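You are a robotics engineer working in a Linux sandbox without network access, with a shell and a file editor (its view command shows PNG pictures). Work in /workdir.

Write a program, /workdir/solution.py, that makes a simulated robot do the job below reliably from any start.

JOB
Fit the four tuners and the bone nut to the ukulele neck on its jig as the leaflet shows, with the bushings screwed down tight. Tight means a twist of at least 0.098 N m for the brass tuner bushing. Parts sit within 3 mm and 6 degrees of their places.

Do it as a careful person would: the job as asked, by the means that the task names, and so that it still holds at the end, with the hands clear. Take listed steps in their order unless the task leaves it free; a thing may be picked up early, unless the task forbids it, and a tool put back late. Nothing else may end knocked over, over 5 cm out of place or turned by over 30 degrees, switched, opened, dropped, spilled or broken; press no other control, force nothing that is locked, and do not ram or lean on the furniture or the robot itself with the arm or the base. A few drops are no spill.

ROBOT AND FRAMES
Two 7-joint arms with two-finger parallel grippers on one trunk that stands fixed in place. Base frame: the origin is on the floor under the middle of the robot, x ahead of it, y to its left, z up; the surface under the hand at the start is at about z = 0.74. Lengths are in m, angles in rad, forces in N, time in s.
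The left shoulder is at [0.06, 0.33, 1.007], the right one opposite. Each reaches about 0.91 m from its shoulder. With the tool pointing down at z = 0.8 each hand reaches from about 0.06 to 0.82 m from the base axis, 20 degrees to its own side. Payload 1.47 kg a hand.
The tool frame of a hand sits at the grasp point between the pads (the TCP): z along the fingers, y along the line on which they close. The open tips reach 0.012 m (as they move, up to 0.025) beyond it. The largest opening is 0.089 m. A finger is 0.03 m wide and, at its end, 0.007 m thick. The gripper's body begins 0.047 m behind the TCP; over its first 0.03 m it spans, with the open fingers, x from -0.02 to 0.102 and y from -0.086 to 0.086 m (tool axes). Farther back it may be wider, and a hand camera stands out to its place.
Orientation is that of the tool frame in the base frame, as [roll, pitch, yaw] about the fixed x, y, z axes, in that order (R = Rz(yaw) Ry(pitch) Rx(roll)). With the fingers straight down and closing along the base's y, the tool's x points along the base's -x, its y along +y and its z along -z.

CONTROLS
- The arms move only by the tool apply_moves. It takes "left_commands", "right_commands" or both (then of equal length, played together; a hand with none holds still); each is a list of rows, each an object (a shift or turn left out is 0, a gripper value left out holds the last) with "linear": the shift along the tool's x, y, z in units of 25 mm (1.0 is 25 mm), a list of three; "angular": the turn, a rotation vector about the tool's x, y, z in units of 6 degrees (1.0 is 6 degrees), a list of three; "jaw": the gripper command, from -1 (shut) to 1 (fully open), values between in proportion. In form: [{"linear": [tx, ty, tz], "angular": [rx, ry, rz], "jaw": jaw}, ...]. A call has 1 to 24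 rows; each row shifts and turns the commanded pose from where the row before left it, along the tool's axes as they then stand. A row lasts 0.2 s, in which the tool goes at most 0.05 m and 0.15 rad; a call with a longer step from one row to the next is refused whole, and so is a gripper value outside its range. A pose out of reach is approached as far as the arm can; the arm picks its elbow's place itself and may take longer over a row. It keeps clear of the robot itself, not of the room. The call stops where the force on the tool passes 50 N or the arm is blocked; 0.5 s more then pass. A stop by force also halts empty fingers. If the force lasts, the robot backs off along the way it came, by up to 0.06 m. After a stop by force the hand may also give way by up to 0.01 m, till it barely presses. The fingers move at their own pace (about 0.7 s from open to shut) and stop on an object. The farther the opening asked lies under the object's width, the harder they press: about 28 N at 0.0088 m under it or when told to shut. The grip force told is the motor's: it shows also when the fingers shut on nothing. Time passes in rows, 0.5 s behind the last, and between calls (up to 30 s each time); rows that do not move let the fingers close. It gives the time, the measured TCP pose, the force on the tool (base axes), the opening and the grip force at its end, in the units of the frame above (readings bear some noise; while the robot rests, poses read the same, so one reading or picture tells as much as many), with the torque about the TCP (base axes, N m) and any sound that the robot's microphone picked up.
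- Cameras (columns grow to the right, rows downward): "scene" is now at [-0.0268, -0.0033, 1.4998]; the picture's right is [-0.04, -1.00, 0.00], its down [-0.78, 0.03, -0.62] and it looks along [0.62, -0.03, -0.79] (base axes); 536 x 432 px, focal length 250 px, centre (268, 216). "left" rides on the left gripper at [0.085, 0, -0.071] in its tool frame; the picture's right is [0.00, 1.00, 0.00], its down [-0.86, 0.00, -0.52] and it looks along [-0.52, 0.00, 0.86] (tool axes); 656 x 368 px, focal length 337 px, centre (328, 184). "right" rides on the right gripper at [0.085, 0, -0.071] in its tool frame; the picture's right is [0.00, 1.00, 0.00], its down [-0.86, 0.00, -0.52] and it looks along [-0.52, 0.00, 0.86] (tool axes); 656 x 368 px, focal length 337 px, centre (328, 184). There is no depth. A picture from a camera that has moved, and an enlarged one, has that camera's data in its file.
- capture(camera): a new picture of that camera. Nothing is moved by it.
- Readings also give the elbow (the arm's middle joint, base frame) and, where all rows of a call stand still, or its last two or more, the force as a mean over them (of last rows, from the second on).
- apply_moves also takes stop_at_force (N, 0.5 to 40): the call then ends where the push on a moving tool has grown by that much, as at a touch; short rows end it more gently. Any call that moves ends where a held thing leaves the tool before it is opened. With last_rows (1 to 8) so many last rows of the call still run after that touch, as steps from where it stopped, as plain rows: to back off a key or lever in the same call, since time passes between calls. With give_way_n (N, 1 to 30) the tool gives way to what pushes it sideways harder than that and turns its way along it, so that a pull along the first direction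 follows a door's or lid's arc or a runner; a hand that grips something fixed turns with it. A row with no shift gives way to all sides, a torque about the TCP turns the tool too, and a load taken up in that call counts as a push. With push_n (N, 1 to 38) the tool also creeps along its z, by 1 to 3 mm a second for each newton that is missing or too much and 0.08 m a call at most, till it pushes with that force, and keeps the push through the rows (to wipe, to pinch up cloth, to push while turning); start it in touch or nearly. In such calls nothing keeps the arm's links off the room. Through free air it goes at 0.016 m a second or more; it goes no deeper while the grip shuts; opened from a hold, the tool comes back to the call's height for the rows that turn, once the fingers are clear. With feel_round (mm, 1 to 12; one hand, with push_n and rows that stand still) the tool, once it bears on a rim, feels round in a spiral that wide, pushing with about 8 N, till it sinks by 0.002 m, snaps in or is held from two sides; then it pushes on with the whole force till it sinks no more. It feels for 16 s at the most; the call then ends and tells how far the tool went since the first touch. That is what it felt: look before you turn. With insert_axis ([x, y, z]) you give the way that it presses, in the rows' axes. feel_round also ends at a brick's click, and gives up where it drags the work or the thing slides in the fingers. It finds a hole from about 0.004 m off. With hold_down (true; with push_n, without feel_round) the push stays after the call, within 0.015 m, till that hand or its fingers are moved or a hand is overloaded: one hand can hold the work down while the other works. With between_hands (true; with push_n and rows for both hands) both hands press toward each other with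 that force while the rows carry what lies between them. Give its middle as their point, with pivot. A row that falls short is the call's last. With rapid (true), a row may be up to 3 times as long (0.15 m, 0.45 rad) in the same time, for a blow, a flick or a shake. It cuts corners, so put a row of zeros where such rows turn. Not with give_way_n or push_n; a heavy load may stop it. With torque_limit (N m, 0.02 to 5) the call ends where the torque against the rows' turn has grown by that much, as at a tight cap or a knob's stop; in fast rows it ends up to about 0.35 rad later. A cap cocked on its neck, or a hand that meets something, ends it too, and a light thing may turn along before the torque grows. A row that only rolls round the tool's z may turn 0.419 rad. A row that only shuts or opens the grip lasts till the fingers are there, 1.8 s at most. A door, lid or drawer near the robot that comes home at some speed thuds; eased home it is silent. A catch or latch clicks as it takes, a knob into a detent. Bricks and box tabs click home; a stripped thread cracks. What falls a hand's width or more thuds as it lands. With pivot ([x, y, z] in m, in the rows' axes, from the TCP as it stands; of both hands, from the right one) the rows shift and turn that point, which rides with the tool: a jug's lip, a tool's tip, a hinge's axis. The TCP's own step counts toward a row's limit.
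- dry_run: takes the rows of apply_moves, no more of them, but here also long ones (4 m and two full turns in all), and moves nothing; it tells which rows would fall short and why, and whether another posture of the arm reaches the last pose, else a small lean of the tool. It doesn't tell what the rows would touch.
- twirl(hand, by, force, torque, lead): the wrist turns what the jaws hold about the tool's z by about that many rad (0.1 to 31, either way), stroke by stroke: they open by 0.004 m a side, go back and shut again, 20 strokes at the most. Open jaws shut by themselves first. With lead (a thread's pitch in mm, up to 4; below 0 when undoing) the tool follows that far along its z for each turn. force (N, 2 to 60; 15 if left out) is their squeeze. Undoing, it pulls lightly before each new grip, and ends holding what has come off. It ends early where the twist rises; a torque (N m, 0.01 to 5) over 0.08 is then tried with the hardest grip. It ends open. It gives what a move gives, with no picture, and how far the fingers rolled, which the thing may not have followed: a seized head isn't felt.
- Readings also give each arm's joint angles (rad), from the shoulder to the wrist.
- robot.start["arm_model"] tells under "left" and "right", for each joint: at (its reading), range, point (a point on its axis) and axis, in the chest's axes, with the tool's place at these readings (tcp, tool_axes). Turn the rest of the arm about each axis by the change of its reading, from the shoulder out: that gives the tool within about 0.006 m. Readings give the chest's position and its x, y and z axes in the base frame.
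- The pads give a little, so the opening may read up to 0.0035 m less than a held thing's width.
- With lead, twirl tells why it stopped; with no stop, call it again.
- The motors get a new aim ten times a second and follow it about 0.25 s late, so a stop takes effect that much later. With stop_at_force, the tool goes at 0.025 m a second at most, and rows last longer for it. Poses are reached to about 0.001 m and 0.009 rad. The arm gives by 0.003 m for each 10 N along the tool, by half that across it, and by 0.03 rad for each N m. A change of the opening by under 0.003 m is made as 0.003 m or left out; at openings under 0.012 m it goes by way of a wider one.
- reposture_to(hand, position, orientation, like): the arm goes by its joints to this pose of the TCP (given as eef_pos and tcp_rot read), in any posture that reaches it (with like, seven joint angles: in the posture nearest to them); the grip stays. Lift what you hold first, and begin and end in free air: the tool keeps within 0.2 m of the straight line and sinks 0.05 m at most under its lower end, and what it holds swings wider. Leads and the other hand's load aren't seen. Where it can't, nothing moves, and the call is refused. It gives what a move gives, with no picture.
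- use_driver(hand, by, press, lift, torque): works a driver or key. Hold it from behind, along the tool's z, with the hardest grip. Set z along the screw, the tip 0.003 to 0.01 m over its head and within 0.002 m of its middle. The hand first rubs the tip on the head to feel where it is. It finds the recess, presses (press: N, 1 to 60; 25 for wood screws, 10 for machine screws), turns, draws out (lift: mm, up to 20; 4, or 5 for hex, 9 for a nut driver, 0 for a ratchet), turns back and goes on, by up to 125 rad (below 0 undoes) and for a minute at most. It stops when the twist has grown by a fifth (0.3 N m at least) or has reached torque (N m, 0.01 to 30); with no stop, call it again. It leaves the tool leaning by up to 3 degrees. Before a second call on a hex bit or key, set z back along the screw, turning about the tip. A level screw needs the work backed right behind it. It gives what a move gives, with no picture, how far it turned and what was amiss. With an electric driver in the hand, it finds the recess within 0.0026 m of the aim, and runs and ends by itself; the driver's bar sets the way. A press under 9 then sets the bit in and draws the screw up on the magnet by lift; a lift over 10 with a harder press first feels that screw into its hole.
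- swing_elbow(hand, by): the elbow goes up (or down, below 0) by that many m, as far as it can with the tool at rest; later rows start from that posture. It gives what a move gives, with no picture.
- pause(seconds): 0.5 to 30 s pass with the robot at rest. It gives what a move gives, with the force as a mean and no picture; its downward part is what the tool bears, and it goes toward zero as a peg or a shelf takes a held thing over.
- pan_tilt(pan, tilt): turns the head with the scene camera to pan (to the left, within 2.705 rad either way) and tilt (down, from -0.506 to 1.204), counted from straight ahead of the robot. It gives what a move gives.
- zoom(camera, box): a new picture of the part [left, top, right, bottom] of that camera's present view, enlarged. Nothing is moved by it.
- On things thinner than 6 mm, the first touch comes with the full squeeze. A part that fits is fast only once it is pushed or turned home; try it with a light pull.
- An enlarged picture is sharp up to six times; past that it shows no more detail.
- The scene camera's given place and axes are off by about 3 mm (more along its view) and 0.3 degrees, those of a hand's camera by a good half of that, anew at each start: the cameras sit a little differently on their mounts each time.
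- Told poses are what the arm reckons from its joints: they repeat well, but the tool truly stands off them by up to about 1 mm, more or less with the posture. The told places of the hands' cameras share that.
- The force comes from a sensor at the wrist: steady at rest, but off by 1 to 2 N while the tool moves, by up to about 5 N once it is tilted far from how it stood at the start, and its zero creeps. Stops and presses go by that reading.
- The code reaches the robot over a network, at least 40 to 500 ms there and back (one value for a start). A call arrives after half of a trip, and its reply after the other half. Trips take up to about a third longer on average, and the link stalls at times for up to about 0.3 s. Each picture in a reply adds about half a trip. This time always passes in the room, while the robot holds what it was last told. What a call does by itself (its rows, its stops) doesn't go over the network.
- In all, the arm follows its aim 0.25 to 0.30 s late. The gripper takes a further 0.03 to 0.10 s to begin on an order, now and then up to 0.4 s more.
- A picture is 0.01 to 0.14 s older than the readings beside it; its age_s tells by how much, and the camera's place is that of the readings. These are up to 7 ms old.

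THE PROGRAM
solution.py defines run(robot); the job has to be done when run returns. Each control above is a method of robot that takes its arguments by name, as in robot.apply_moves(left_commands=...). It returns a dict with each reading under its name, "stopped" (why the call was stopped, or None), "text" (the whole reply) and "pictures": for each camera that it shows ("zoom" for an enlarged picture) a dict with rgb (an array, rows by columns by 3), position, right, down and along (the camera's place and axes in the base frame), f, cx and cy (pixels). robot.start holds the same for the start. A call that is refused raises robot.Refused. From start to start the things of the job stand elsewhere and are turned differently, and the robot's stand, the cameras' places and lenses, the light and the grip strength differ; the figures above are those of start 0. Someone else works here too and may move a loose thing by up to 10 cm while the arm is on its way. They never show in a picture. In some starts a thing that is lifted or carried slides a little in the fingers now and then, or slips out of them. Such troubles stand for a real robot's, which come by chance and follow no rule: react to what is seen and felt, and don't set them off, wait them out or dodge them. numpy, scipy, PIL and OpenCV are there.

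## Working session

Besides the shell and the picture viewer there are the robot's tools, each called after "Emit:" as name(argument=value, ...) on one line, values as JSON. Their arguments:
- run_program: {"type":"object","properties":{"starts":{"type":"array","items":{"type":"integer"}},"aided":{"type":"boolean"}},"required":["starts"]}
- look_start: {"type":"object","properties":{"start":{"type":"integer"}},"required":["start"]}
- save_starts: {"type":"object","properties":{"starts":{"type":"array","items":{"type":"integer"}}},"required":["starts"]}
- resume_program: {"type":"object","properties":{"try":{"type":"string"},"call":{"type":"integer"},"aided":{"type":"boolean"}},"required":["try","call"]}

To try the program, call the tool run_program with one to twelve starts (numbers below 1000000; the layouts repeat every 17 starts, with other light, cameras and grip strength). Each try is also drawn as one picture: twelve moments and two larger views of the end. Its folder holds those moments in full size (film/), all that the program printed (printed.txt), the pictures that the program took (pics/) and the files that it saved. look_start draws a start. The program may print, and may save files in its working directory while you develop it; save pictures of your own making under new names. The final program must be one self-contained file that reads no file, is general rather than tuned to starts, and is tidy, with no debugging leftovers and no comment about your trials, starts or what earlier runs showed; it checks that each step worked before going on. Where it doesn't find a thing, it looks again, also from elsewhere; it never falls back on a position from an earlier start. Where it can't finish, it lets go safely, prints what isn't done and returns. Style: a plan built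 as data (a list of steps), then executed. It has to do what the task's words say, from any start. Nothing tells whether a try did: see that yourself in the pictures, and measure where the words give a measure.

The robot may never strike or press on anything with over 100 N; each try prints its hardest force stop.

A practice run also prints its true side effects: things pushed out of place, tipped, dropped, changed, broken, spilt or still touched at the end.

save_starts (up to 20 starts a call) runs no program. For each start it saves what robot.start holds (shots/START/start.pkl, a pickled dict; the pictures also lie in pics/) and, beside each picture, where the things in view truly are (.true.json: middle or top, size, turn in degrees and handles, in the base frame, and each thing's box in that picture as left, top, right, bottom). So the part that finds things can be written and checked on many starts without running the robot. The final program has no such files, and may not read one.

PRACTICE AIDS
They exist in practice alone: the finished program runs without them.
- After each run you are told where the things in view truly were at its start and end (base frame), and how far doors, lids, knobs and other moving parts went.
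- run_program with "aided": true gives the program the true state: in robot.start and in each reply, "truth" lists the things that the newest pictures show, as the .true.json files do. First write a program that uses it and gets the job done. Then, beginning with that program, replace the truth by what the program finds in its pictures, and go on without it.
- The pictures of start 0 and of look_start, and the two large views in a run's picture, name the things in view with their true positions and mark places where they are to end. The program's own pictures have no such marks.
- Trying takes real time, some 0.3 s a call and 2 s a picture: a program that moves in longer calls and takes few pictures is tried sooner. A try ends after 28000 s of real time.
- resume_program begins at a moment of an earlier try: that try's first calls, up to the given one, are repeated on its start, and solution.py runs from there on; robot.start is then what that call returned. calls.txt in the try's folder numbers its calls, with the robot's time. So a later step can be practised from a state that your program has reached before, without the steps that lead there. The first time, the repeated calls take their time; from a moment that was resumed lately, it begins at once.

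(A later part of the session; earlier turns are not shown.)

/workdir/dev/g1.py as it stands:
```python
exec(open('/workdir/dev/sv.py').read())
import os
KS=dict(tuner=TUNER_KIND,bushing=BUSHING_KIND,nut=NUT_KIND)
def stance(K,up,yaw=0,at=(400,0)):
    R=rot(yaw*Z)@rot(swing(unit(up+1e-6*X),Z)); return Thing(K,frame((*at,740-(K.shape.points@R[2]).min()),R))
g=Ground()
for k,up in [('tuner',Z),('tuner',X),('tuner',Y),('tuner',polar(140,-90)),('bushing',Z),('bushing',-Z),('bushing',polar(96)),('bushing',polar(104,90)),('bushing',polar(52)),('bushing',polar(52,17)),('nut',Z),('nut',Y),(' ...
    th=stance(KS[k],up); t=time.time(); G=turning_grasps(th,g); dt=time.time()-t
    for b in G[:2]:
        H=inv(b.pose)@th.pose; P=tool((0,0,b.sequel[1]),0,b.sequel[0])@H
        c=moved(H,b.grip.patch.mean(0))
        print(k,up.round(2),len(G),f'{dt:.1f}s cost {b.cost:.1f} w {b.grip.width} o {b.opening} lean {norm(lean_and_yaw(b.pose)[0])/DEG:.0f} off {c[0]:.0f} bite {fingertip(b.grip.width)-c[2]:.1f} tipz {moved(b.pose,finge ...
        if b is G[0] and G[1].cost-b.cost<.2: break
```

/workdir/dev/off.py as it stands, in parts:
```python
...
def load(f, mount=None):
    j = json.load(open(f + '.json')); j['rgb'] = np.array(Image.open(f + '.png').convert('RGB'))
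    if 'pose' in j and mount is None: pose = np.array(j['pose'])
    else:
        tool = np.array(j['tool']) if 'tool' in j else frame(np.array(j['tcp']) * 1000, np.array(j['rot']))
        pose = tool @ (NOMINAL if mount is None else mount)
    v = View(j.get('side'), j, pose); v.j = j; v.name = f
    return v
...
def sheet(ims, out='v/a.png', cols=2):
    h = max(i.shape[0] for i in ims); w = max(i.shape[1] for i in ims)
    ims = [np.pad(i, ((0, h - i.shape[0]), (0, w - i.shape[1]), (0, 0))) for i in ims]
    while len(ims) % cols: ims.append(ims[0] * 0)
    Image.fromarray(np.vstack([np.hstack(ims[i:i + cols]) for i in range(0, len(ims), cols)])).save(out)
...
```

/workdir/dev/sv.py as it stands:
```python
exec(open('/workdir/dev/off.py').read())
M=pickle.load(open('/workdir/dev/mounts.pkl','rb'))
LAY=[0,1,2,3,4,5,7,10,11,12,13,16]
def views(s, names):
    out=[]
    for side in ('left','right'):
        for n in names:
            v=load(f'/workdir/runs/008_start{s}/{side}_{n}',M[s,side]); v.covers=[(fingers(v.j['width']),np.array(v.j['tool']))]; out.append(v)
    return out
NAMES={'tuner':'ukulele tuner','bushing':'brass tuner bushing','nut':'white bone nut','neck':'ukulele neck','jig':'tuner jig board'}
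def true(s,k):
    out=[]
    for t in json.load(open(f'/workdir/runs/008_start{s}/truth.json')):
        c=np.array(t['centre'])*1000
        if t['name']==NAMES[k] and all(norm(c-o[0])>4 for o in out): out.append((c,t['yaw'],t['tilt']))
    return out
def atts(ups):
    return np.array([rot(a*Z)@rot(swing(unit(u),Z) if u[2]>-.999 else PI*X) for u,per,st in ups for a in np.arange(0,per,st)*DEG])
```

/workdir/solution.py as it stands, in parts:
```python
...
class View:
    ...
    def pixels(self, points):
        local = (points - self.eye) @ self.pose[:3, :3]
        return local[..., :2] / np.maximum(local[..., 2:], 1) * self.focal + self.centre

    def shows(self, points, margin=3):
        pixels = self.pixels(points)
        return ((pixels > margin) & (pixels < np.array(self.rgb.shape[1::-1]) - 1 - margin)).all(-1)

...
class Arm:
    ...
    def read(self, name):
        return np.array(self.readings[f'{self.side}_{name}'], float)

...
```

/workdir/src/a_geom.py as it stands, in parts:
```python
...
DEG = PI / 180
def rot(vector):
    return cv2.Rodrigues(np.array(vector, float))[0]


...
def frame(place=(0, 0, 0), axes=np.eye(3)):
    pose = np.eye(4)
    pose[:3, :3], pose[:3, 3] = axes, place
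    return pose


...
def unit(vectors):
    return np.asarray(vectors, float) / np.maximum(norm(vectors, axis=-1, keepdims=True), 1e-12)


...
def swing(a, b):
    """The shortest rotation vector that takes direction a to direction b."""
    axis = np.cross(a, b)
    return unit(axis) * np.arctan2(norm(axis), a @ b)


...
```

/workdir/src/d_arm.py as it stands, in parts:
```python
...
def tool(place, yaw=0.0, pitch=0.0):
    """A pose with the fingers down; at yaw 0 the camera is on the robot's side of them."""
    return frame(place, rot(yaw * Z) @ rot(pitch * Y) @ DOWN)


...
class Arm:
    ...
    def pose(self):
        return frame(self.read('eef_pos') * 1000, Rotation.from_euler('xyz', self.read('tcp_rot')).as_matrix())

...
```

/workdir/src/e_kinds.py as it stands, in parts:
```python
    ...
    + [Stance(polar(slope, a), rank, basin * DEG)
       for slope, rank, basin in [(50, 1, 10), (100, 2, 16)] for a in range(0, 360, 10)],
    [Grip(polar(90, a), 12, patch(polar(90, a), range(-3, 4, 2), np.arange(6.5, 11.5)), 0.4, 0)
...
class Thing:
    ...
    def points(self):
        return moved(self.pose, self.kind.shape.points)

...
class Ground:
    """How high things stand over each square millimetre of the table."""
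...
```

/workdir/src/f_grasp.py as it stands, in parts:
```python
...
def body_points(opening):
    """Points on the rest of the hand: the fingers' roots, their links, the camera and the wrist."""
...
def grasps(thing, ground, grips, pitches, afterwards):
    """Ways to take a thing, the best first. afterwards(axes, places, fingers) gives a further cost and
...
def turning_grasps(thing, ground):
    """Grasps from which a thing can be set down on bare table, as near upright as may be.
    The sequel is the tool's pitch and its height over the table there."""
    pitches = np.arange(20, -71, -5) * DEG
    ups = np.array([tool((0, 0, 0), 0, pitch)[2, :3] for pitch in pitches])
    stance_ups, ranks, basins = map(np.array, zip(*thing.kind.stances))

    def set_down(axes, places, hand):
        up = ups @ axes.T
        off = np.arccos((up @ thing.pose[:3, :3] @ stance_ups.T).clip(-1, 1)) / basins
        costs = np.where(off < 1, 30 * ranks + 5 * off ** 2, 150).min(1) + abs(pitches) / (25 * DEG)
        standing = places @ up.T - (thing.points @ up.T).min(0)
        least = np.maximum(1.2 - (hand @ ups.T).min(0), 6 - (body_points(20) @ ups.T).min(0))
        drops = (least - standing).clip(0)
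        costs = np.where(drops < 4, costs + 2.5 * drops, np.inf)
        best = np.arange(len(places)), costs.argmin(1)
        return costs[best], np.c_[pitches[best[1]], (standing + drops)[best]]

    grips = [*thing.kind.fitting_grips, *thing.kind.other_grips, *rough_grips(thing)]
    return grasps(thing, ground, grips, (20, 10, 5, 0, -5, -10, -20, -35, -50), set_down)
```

View /workdir/start0/pics/000_scene.png

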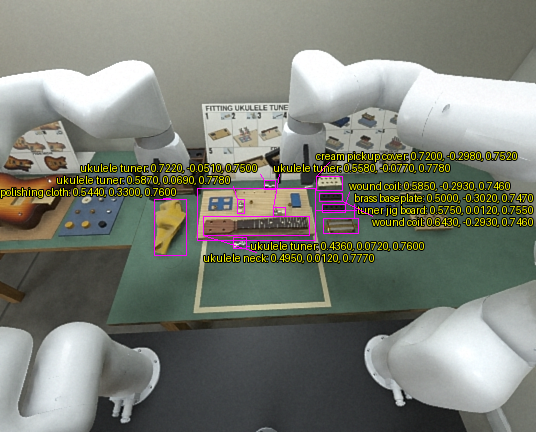

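```bash
cd /workdir; ls runs; ls runs/006_start13 | grep -i nut; cat dev/mont.py; python3 dev/g1.py; grep -ln "_wide\|'wide'" dev/*.py; grep -n -i "nut" shots/13/pics/000_scene.true.json | head -3; python3 - <<'E'
import json
for t in json.load(open('shots/13/pics/000_right.true.json'))['things']:
    if 'nut' in t['name']: print(t)
E
```

```text
002_start1
003_start0
004_start0
005_start2
006_start13
007_start4
008_start0
008_start1
008_start10
008_start11
008_start12
008_start13
008_start16
008_start2
008_start3
008_start4
008_start5
008_start7
009_start1
010_start1
011_start1
012_start18
012_start35
013_start52
nut0.json
nut0.png
nut1.json
nut1.png
nut2.json
nut2.png
import sys
from PIL import Image, ImageDraw
def mont(files, out, cols=2, rot=0, scale=1.0, label=True):
    ims=[Image.open(f).convert('RGB') for f in files]
    if rot: ims=[i.rotate(rot,expand=True) for i in ims]
    if scale!=1: ims=[i.resize((int(i.width*scale),int(i.height*scale)),Image.LANCZOS) for i in ims]
    w=max(i.width for i in ims);h=max(i.height for i in ims)
    rows=(len(ims)+cols-1)//cols
    M=Image.new('RGB',(w*cols,h*rows))
    for k,i in enumerate(ims):
        if label: ImageDraw.Draw(i).text((3,3),files[k].split('/')[-1],fill=(255,0,255))
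        M.paste(i,((k%cols)*w,(k//cols)*h))
    M.save(out)
if __name__=='__main__':
    mont(sys.argv[5:],sys.argv[1],int(sys.argv[2]),int(sys.argv[3]),float(sys.argv[4]))
tuner [0. 0. 1.] 656 5.0s cost 1.0 w 5.8 o 14 lean 0 off 0 bite 10.8 tipz 18.6 -> pitch 0 tilt 0 drop -0.0
tuner [1. 0. 0.] 538 1.4s cost 10.9 w 5.8 o 14 lean 20 off 2 bite 2.5 tipz 2.1 -> pitch -45 tilt 25 drop 0.0
tuner [1. 0. 0.] 538 1.4s cost 14.8 w 5.8 o 12 lean 20 off 2 bite 2.5 tipz 2.2 -> pitch -45 tilt 25 drop 0.0
tuner [0. 1. 0.] 390 1.4s cost 31.5 w 20 o 28 lean 0 off 0 bite 6.3 tipz 2.4 -> pitch 0 tilt 90 drop -0.0
tuner [ 0.   -0.64 -0.77] 88 1.3s cost 150.0 w 20 o 28 lean 0 off -0 bite 10.8 tipz 15.7 -> pitch 0 tilt 140 drop -0.0
bushing [0. 0. 1.] 1166 1.4s cost 2.2 w 12 o 20 lean 0 off -0 bite 2.5 tipz 5.9 -> pitch 0 tilt 0 drop -0.0
bushing [-0. -0. -1.] 1152 1.9s cost 91.0 w 15 o 23 lean 0 off 0 bite 4.0 tipz 2.8 -> pitch 0 tilt 180 drop 0.0
bushing [ 0.99  0.   -0.1 ] 716 1.1s cost 36.8 w 15 o 23 lean 5 off 10 bite 3.3 tipz 2.3 -> pitch -35 tilt 56 drop -0.0
bushing [ 0.    0.97 -0.24] 674 1.3s cost 42.9 w 15 o 23 lean 35 off 8 bite 3.2 tipz 1.7 -> pitch 10 tilt 59 drop 1.3
bushing [ 0.    0.97 -0.24] 674 1.3s cost 43.3 w 15 o 23 lean 10 off 6 bite 3.2 tipz 1.0 -> pitch -35 tilt 59 drop 1.4
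bushing [0.79 0.   0.62] 636 1.4s cost 6.5 w 12 o 20 lean 35 off 6 bite 1.8 tipz 3.0 -> pitch 15 tilt 2 drop 0.0
bushing [0.79 0.   0.62] 636 1.4s cost 8.9 w 12 o 20 lean 10 off 12 bite 2.5 tipz 1.8 -> pitch -35 tilt 7 drop 0.0
bushing [0.75 0.23 0.62] 642 1.5s cost 12.4 w 15 o 23 lean 35 off 12 bite 3.3 tipz 2.1 -> pitch 5 tilt 12 drop 1.2
bushing [0.75 0.23 0.62] 642 1.5s cost 13.9 w 15 o 23 lean 35 off 12 bite 3.2 tipz 1.1 -> pitch 5 tilt 12 drop 1.3
nut [0. 0. 1.] 64 0.4s cost 0.8 w 6 o 14 lean 0 off 0 bite 5.5 tipz 2.7 -> pitch 0 tilt 0 drop -0.0
nut [0. 1. 0.] 24 0.3s cost 35.4 w 36 o 44 lean 0 off 0 bite 1.7 tipz 1.2 -> pitch 0 tilt 90 drop 0.0
nut [1. 0. 0.] 192 1.2s cost 151.1 w 6 o 14 lean 0 off 0 bite 12.3 tipz 5.5 -> pitch 0 tilt 90 drop 0.0
nut [0.82 0.   0.57] 60 0.8s cost 4.0 w 6 o 14 lean 35 off 0 bite 5.5 tipz 7.3 -> pitch 15 tilt 5 drop -0.0
nut [0.82 0.   0.57] 60 0.8s cost 5.6 w 6 o 14 lean 20 off -0 bite 2.5 tipz 12.7 -> pitch -30 tilt 5 drop 0.1
nut [0.64 0.77 0.  ] 64 0.4s cost 35.1 w 10.8 o 19 lean 20 off -0 bite 7.0 tipz 2.9 -> pitch 0 tilt 90 drop 0.0
dev/m2.py
dev/s4.py
dev/s6.py
1:{"time_s": 0.0, "things": [{"name": "ukulele tuner", "centre": [0.427, -0.062, 0.76], "size": [0.02, 0.045, 0.04], "yaw": -127.0, "tilt": 0, "foot_top_z": [0.74, 0.78], "box": [267, 234, 275, 243]}, {"name": "ukulele tuner", "centre": [0.558, -0.001, 0.778], "size": [0.02, 0.045, 0.04], "yaw": -180.0, "tilt": 0, "foot_top_z": [0.758, 0.798], "box": [250, 208, 260, 216]}, {"name": "ukulele tuner", "centre": [0.587, -0.064, 0.778], "size": [0.02, 0.045, 0.04], "yaw": -108.0, "tilt": 0, "foot_top_z": [0.758, 0.798], "box": [265, 203, 271, 212]}, {"name": "ukulele tuner", "centre": [0.597, -0.225, 0.75], "size": [0.02, 0.045, 0.04], "yaw": -169.0, "tilt": 90, "foot_top_z":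 [0.74, 0.76]}, {"name": "ukulele neck", "centre": [0.495, 0.013, 0.777], "size": [0.371, 0.059, 0.019], "yaw": -90.0, "tilt": 0, "foot_top_z": [0.768, 0.787], "box": [210, 214, 296, 232]}, {"name": "white bone nut", "centre": [0.702, -0.177, 0.743], "size": [0.006, 0.036, 0.011], "yaw": 10.0, "tilt": 90, "foot_top_z": [0.74, 0.746]}, {"name": "brass tuner bushing", "centre": [0.623, 0.072, 0.764], "size": [0.015, 0.015, 0.012], "yaw": -144.0, "tilt": 0, "foot_top_z": [0.758, 0.769]}, {"name": "brass tuner bushing", "centre": [0.706, -0.087, 0.746], "size": [0.015, 0.015, 0.012], "yaw": -151.0, "tilt": 0, "foot_top_z": [0.74, 0.751]}, {"name": "brass tuner bushing", "centre": [0.634, -0.07, 0.764], "size": [0.015, 0.015, 0.012], "yaw": 7.0, "tilt": 0, "foot_top_z": [0.758, 0.769]}, {"name": "brass tuner bushing", "centre": [0.638, -0.013, 0.764], "size": [0.015, 0.015, 0.012], "yaw": 159.0, "tilt": 0, "foot_top_z": [0.758, 0.769]}, {"name": "brass baseplate", "centre": [0.5, -0.302, 0.747], "size": [0.129, 0.057, 0.014], "yaw": -90.0, "tilt": 0, "foot_top_z": [0.74, 0.754], "box": [307, 215, 335, 227]}, {"name": "polishing cloth", "centre": [0.544, 0.33, 0.76], "corners": [[0.409, 0.322, 0.741], [0.623, 0.301, 0.771], [0.631, 0.373, 0.753], [0.422, 0.364, 0.741]], "top_z": 0.795, "own_corners": [[0.553, 0.29, 0.741], [0.618, 0.35, 0.741], [0.565, 0.271, 0.765], [0.422, 0.364, 0.741]], "lies_open": 0.22, "box": [170, 204, 196, 249]}, {"name": "tuner jig board", "centre": [0.575, 0.012, 0.755], "size": [0.42, 0.225, 0.031], "yaw": -90.0, "tilt": 0, "foot_top_z": [0.74, 0.771], "box": [205, 192, 301, 237]}, {"name": "wound coil", "centre": [0.585, -0.292, 0.746], "size": [0.088, 0.024, 0.013], "yaw": -90.0, "tilt": 0, "foot_top_z": [0.74, 0.753], "box": [306, 204, 325, 210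]}, {"name": "wound coil", "centre": [0.643, -0.292, 0.746], "size": [0.088, 0.024, 0.013], "yaw": -90.0, "tilt": 0, "foot_top_z": [0.74, 0.753], "box": [303, 196, 312, 201]}, {"name": "cream pickup cover", "centre": [0.72, -0.297, 0.752], "size": [0.097, 0.057, 0.024], "yaw": -90.0, "tilt": 0, "foot_top_z": [0.74, 0.764], "box": [301, 189, 315, 193]}]}
{'name': 'white bone nut', 'centre': [0.702, -0.177, 0.743], 'size': [0.006, 0.036, 0.011], 'yaw': 10.0, 'tilt': 90, 'foot_top_z': [0.74, 0.746], 'box': [315, 280, 336, 288]}
```

```bash
cd /workdir; python3 dev/mont.py v/a.png 2 0 0.7 runs/006_start13/nut0.png runs/006_start13/nut1.png runs/006_start13/nut2.png $(ls runs/006_start13/top*.png | head -1); cat dev/m2.py | head -30; ls runs/006_start13 | tr '\n' ' ' | head -c 900
```

```text
from meas import *
import pickle
CAM=T(Rot.from_rotvec([0,-0.5435,0]).as_matrix()@Rot.from_rotvec([0,0,np.pi/2]).as_matrix(),(85,0,-71))
for n in ['wide','f0','f2','s0','s3']:
    v=load(f'runs/008_start0/right_{n}'); M=np.linalg.inv(np.array(v['j']['tool']))@v['cam']
    print(n,(M[:3,3]).round(2),Rot.from_matrix(CAM[:3,:3].T@M[:3,:3]).as_rotvec().round(4))
def slab(w,r,z0,z1,y0,y1):
    o=rrect(w,z1-z0,r,0,(0,(z0+z1)/2),k=5)
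    return loft([np.c_[o[:,0],np.full(len(o),y),o[:,1]] for y in (y0,y1)])
def model_for(op):
    def model(x):
        tip=x['tipo'] if op else x['tipc']; w=(x['wo'] if op else x['wc'])/2; ps=[]
        for s in (-1,1):
            ps+=[slab(x['pw'],x['pr'],tip-x['ins']-36,tip-x['ins'],s*w,s*(w+x['pt'])),slab(x['fw'],x['fr'],tip-38,tip,s*(w+x['pt']),s*(w+x['ft'])),slab(x['rw'],x['rr'],tip-38,tip-x['ri'],s*(w+x['ft']),s*(w+x['rt']))]
        return ps
    return model
def silh(parts,P,eye):
    V=P-eye; ok=np.ones(len(P),bool)
    for p in parts:
        d0=eye@p[4][:,:3].T+p[4][:,3]+0.05; dv=V@p[4][:,:3].T
        t=-d0/np.where(abs(dv)<1e-9,1e-9,dv)
        ok&=~(np.where(dv<0,t,0).max(1)<np.where(dv>=0,t,9).min(1))
    return ok
import meas
vis0=meas.visible
def vis(parts,P,N1,N2,eye,crease): return vis0(parts,P,N1,N2,eye,179)&silh(parts,P,eye)&(P[:,2]>P[:,2].max()-27)
meas.visible=vis
x0=dict(tipo=12,tipc=25,wo=88.9,wc=19.6,pw=28,pr=3,ins=1,pt=2,fw=30,fr=4,ft=7,rw=18,rr=6,ri=7,rt=12)
groups=[]
for d in sorted(glob.glob('runs/008_*')):
bush0.json bush0.png bush1.json bush1.png bush2.json bush2.png bush3.json bush3.png bush4.json bush4.png cal00.json cal00.png cal01.json cal01.png cal02.json cal02.png cal03.json cal03.png cal04.json cal04.png cal05.json cal05.png cal06.json cal06.png cal07.json cal07.png cal08.json cal08.png cal09.json cal09.png cal10.json cal10.png cal11.json cal11.png cal12.json cal12.png cal13.json cal13.png calls.txt film film.png head0.json head0.png head1.json head1.png head2.json head2.png head3.json head3.png head4.json head4.png heel0.json heel0.png heel1.json heel1.png heel2.json heel2.png heel3.json heel3.png heel4.json heel4.png nut0.json nut0.png nut1.json nut1.png nut2.json nut2.png pics printed.txt slot0.json slot0.png slot1.json slot1.png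 slot2.json slot2.png slot3.json slot3.png slot4.json slot4.png solution.py tail0.json tail0.png tail1.json tail1.png tail2.json tail2.png tail3.json ta
```

View /workdir/v/a.png

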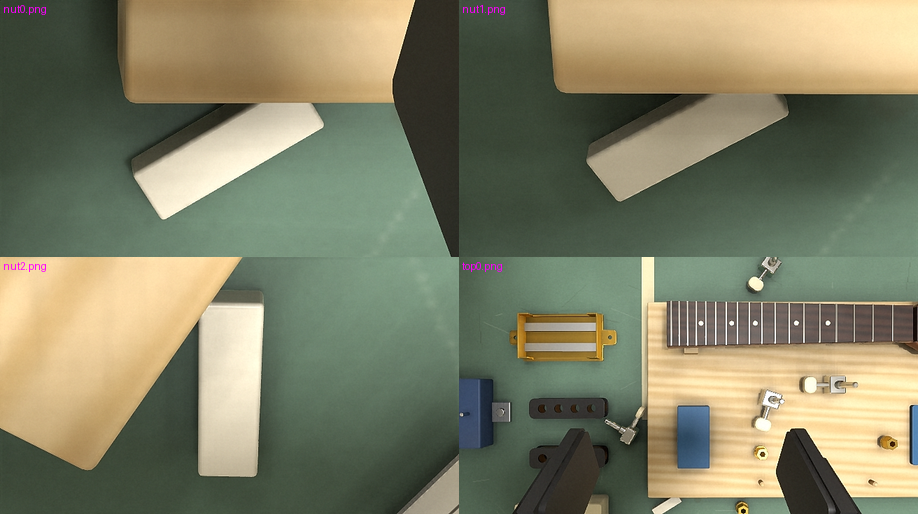

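```bash
cd /workdir; cat > dev/n1.py <<'E'
exec(open('/workdir/dev/sv.py').read())
ims=[]
for s in (4,11,3,16):
    c=true(s,'nut')[0][0]
    V=[v for v in views(s,[f's{i}' for i in range(6)]) if v.shows(c,50)]
    for v in V[:2]:
        x,y=v.pixels(c).astype(int); ims.append(cv2.resize(v.rgb[max(0,y-48):y+48,max(0,x-48):x+48],None,fx=2.5,fy=2.5,interpolation=cv2.INTER_CUBIC))
im=np.array(Image.open('runs/006_start13/nut2.png').convert('RGB')); ims.append(cv2.resize(im[30:330,240:420],None,fx=.8,fy=.8)); 
ims.append(cv2.resize(im[270:330,275:385],None,fx=2.2,fy=2.2,interpolation=cv2.INTER_CUBIC))
sheet(ims,'v/a.png',5)
E
python3 dev/n1.py; cat runs/008_start0/solution.py | tail -32
```

```text
    return [x for x in t if x['name'] == name]
def run(robot):
    L, R = arms(robot)
    c = np.array(truth(robot,'tuner jig board')[0]['centre'])*1000
    seen={}
    def note(d):
        t=d.get('truth',[]); t=t['things'] if isinstance(t,dict) else t
        for x in t: seen[(x['name'],tuple(np.round(x['centre'],2)))]=x
    zoom=robot.zoom
    class W:
        def __getattr__(s,k): return getattr(robot,k)
        def zoom(s,**k):
            d=zoom(**k); note(d); return d
    L.robot=R.robot=W()
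    for a in (L,R):
        a.posture(tool((420, a.sign*200, 1080), a.sign*0.0)); a.pause()
        a.shot((500,a.sign*230,760),1,f'{a.side}_wide')
    for a in (L,R):
        a.go(tool((340, a.sign*170, 960), a.sign*0.0, 0.45)); a.pause()
        T=a.pose
        for j,y in enumerate((-48,48)): a.shot((T@[0,y,0,1])[:3],2.6,f'{a.side}_f{j}')
        a.jaw(20); a.pause()
        a.shot((T@[0,0,12,1])[:3],2.6,f'{a.side}_f2')
        a.jaw(89)
        a.go(tool((380, a.sign*330, 1030), a.sign*0.5))
    for a in (L,R):
        y=c[1]+a.sign*125
        for i,(dx,yaw) in enumerate(((-130,0),(110,np.pi))):
            a.go(eye((c[0]+dx,y,1115),yaw,0.26)); a.pause()
            for j,v in enumerate((-.34,0,.34)): a.shot((a.pose@CAMERA@[0,v*300,300,1])[:3],2.6,f'{a.side}_s{3*i+j}')
        a.go(tool((380, a.sign*330, 1030), a.sign*np.pi/2))
    json.dump(list(seen.values()),open('truth.json','w'))
```

View /workdir/v/a.png

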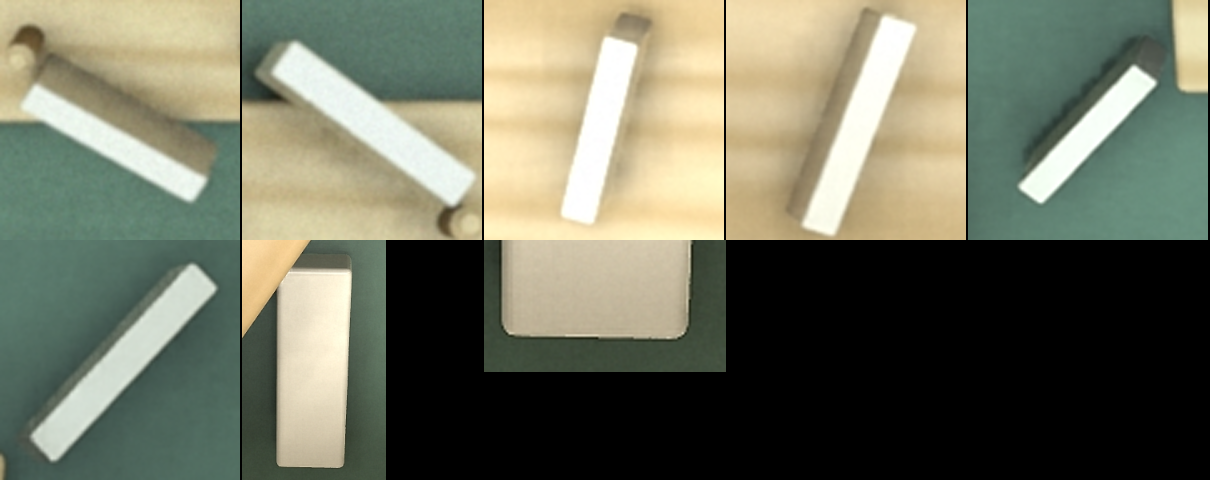

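```bash
cd /workdir; cat > dev/g2.py <<'E'
exec(open('/workdir/dev/off.py').read())
def stance(K,up,yaw=0,at=(400,0)):
    R=rot(yaw*Z)@rot(swing(unit(up+1e-6*X),Z)); return Thing(K,frame((*at,740-(K.shape.points@R[2]).min()),R))
th=stance(TUNER_KIND,Y); g=Ground()
def aft(axes,places,hand):
    for p in (-50,-60,-70):
        ups=tool((0,0,0),0,p*DEG)[2,:3]; up=axes@ups
        standing=places@up-(th.points@up).min(); least=max(1.2-(hand@ups).min(),6-(body_points(20)@ups).min())
        print(p,(up@th.pose[:3,:3]).round(2),len(places),standing.max().round(1),round(least,1),(1.2-(hand@ups).min()).round(1),end=' | ')
    print()
    return np.zeros(len(places)),[None]*len(places)
grasps(th,g,TUNER_KIND.fitting_grips,(20,10,0),aft)
E
python3 dev/g2.py
```

```text
-50 [-0.    0.34  0.94] 72 31.3 53.9 27.8 | -60 [-0.    0.17  0.98] 72 27.4 70.8 26.0 | -70 [-0. -0.  1.] 72 22.7 85.8 23.4 | 
-50 [-0.    0.34  0.94] 72 31.3 53.9 27.8 | -60 [-0.    0.17  0.98] 72 27.4 70.8 26.0 | -70 [-0. -0.  1.] 72 22.7 85.8 23.4 | 
-50 [0.   0.5  0.87] 107 33.4 53.9 27.8 | -60 [0.   0.34 0.94] 107 30.6 70.8 26.0 | -70 [0.   0.17 0.98] 107 26.8 85.8 23.4 | 
-50 [0.   0.5  0.87] 107 33.4 53.9 27.8 | -60 [0.   0.34 0.94] 107 30.6 70.8 26.0 | -70 [0.   0.17 0.98] 107 26.8 85.8 23.4 | 
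-50 [-0.    0.64  0.77] 152 34.4 53.9 27.8 | -60 [-0.    0.5   0.87] 152 32.1 70.8 26.0 | -70 [0.   0.34 0.94] 152 29.1 85.8 23.4 | 
-50 [-0.    0.64  0.77] 152 34.4 53.9 27.8 | -60 [-0.    0.5   0.87] 152 32.1 70.8 26.0 | -70 [0.   0.34 0.94] 152 29.1 85.8 23.4 | 
-50 [-0.    0.34 -0.94] 72 53.7 53.9 27.8 | -60 [-0.    0.17 -0.98] 72 52.1 70.8 26.0 | -70 [-0.  0. -1.] 72 49.0 85.8 23.4 | 
-50 [-0.    0.34 -0.94] 72 53.7 53.9 27.8 | -60 [-0.    0.17 -0.98] 72 52.1 70.8 26.0 | -70 [-0.  0. -1.] 72 49.0 85.8 23.4 | 
-50 [-0.    0.5  -0.87] 107 52.7 53.9 27.8 | -60 [-0.    0.34 -0.94] 107 52.9 70.8 26.0 | -70 [-0.    0.17 -0.98] 107 51.6 85.8 23.4 | 
-50 [-0.    0.5  -0.87] 107 52.7 53.9 27.8 | -60 [-0.    0.34 -0.94] 107 52.9 70.8 26.0 | -70 [-0.    0.17 -0.98] 107 51.6 85.8 23.4 | 
-50 [-0.    0.64 -0.77] 152 50.1 53.9 27.8 | -60 [-0.    0.5  -0.87] 152 51.4 70.8 26.0 | -70 [-0.    0.34 -0.94] 152 51.5 85.8 23.4 | 
-50 [-0.    0.64 -0.77] 152 50.1 53.9 27.8 | -60 [-0.    0.5  -0.87] 152 51.4 70.8 26.0 | -70 [-0.    0.34 -0.94] 152 51.5 85.8 23.4 | 
```

```bash
cd /workdir; python3 - <<'E'
import re
p='src/f_grasp.py'; s=open(p).read()
s=s.replace("np.arange(20, -71, -5) * DEG","np.arange(-20, 71, 5) * DEG").replace("(20, 10, 5, 0, -5, -10, -20, -35, -50)","(-20, -10, -5, 0, 5, 10, 20, 35, 50)")
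open(p,'w').write(s)
p='src/e_kinds.py'; s=open(p).read()
s=s.replace("[(50, 1, 10), (100, 2, 16)]","[(50, 1, 10), (98, 2, 22)]")
open(p,'w').write(s)
p='src/d_arm.py'; s=open(p).read()
s=s.replace("at yaw 0 the camera is on the robot's side of them.","at yaw 0 the camera is on the robot's side of them, and\n    a pitch above 0 raises it.")
open(p,'w').write(s)
E
python3 dev/g1.py
```

```text
tuner [0. 0. 1.] 716 5.8s cost 1.0 w 5.8 o 14 lean 0 off 0 bite 10.8 tipz 18.6 -> pitch 0 tilt 0 drop -0.0
tuner [1. 0. 0.] 592 2.0s cost 6.6 w 5.8 o 14 lean 10 off -6 bite 4.0 tipz 2.3 -> pitch 70 tilt 10 drop -0.0
tuner [0. 1. 0.] 428 1.2s cost 6.9 w 5.8 o 14 lean 5 off -6 bite 4.0 tipz 2.8 -> pitch 70 tilt 15 drop 0.0
tuner [0. 1. 0.] 428 1.2s cost 7.2 w 5.8 o 14 lean 10 off -6 bite 3.3 tipz 2.1 -> pitch 70 tilt 10 drop 0.0
tuner [ 0.   -0.64 -0.77] 96 1.3s cost 150.0 w 20 o 28 lean 0 off -0 bite 10.8 tipz 15.7 -> pitch 0 tilt 140 drop -0.0
bushing [0. 0. 1.] 1256 1.2s cost 2.2 w 12 o 20 lean 0 off -0 bite 2.5 tipz 5.9 -> pitch 0 tilt 0 drop -0.0
bushing [-0. -0. -1.] 1296 2.2s cost 67.0 w 15 o 23 lean 0 off -10 bite 4.0 tipz 2.8 -> pitch 70 tilt 110 drop 0.0
bushing [ 0.99  0.   -0.1 ] 804 1.3s cost 34.8 w 15 o 23 lean 0 off -12 bite 4.7 tipz 2.7 -> pitch 45 tilt 51 drop 0.0
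bushing [ 0.99  0.   -0.1 ] 804 1.3s cost 35.3 w 15 o 23 lean 5 off -10 bite 3.3 tipz 2.3 -> pitch 40 tilt 51 drop 0.0
bushing [ 0.    0.97 -0.24] 758 1.4s cost 35.3 w 15 o 23 lean 0 off -12 bite 4.7 tipz 2.6 -> pitch 55 tilt 49 drop -0.0
bushing [ 0.    0.97 -0.24] 758 1.4s cost 35.7 w 15 o 23 lean 5 off -12 bite 4.7 tipz 2.6 -> pitch 60 tilt 49 drop 0.0
bushing [0.79 0.   0.62] 716 1.3s cost 5.9 w 15 o 23 lean 0 off -12 bite 3.2 tipz 2.9 -> pitch 50 tilt 2 drop -0.0
bushing [0.75 0.23 0.62] 730 1.5s cost 6.6 w 15 o 23 lean 2 off -12 bite 3.2 tipz 2.1 -> pitch 50 tilt 2 drop -0.0
bushing [0.75 0.23 0.62] 730 1.5s cost 7.1 w 15 o 23 lean 6 off -12 bite 3.2 tipz 2.2 -> pitch 55 tilt 2 drop -0.0
nut [0. 0. 1.] 72 0.4s cost 0.8 w 6 o 14 lean 0 off 0 bite 5.5 tipz 2.7 -> pitch 0 tilt 0 drop -0.0
nut [0. 1. 0.] 24 0.3s cost 35.4 w 36 o 44 lean 0 off 0 bite 1.7 tipz 1.2 -> pitch 0 tilt 90 drop 0.0
nut [1. 0. 0.] 244 1.3s cost 7.3 w 6 o 14 lean 10 off -8 bite 11.5 tipz 2.9 -> pitch 70 tilt 10 drop -0.0
nut [0.82 0.   0.57] 72 0.8s cost 3.5 w 6 o 14 lean 50 off -0 bite 5.5 tipz 5.4 -> pitch -5 tilt 0 drop -0.0
nut [0.82 0.   0.57] 72 0.8s cost 4.0 w 6 o 14 lean 35 off -0 bite 5.5 tipz 7.3 -> pitch -15 tilt 5 drop -0.0
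nut [0.64 0.77 0.  ] 72 0.4s cost 35.1 w 10.8 o 19 lean 20 off -0 bite 7.0 tipz 2.9 -> pitch 0 tilt 90 drop 0.0
```

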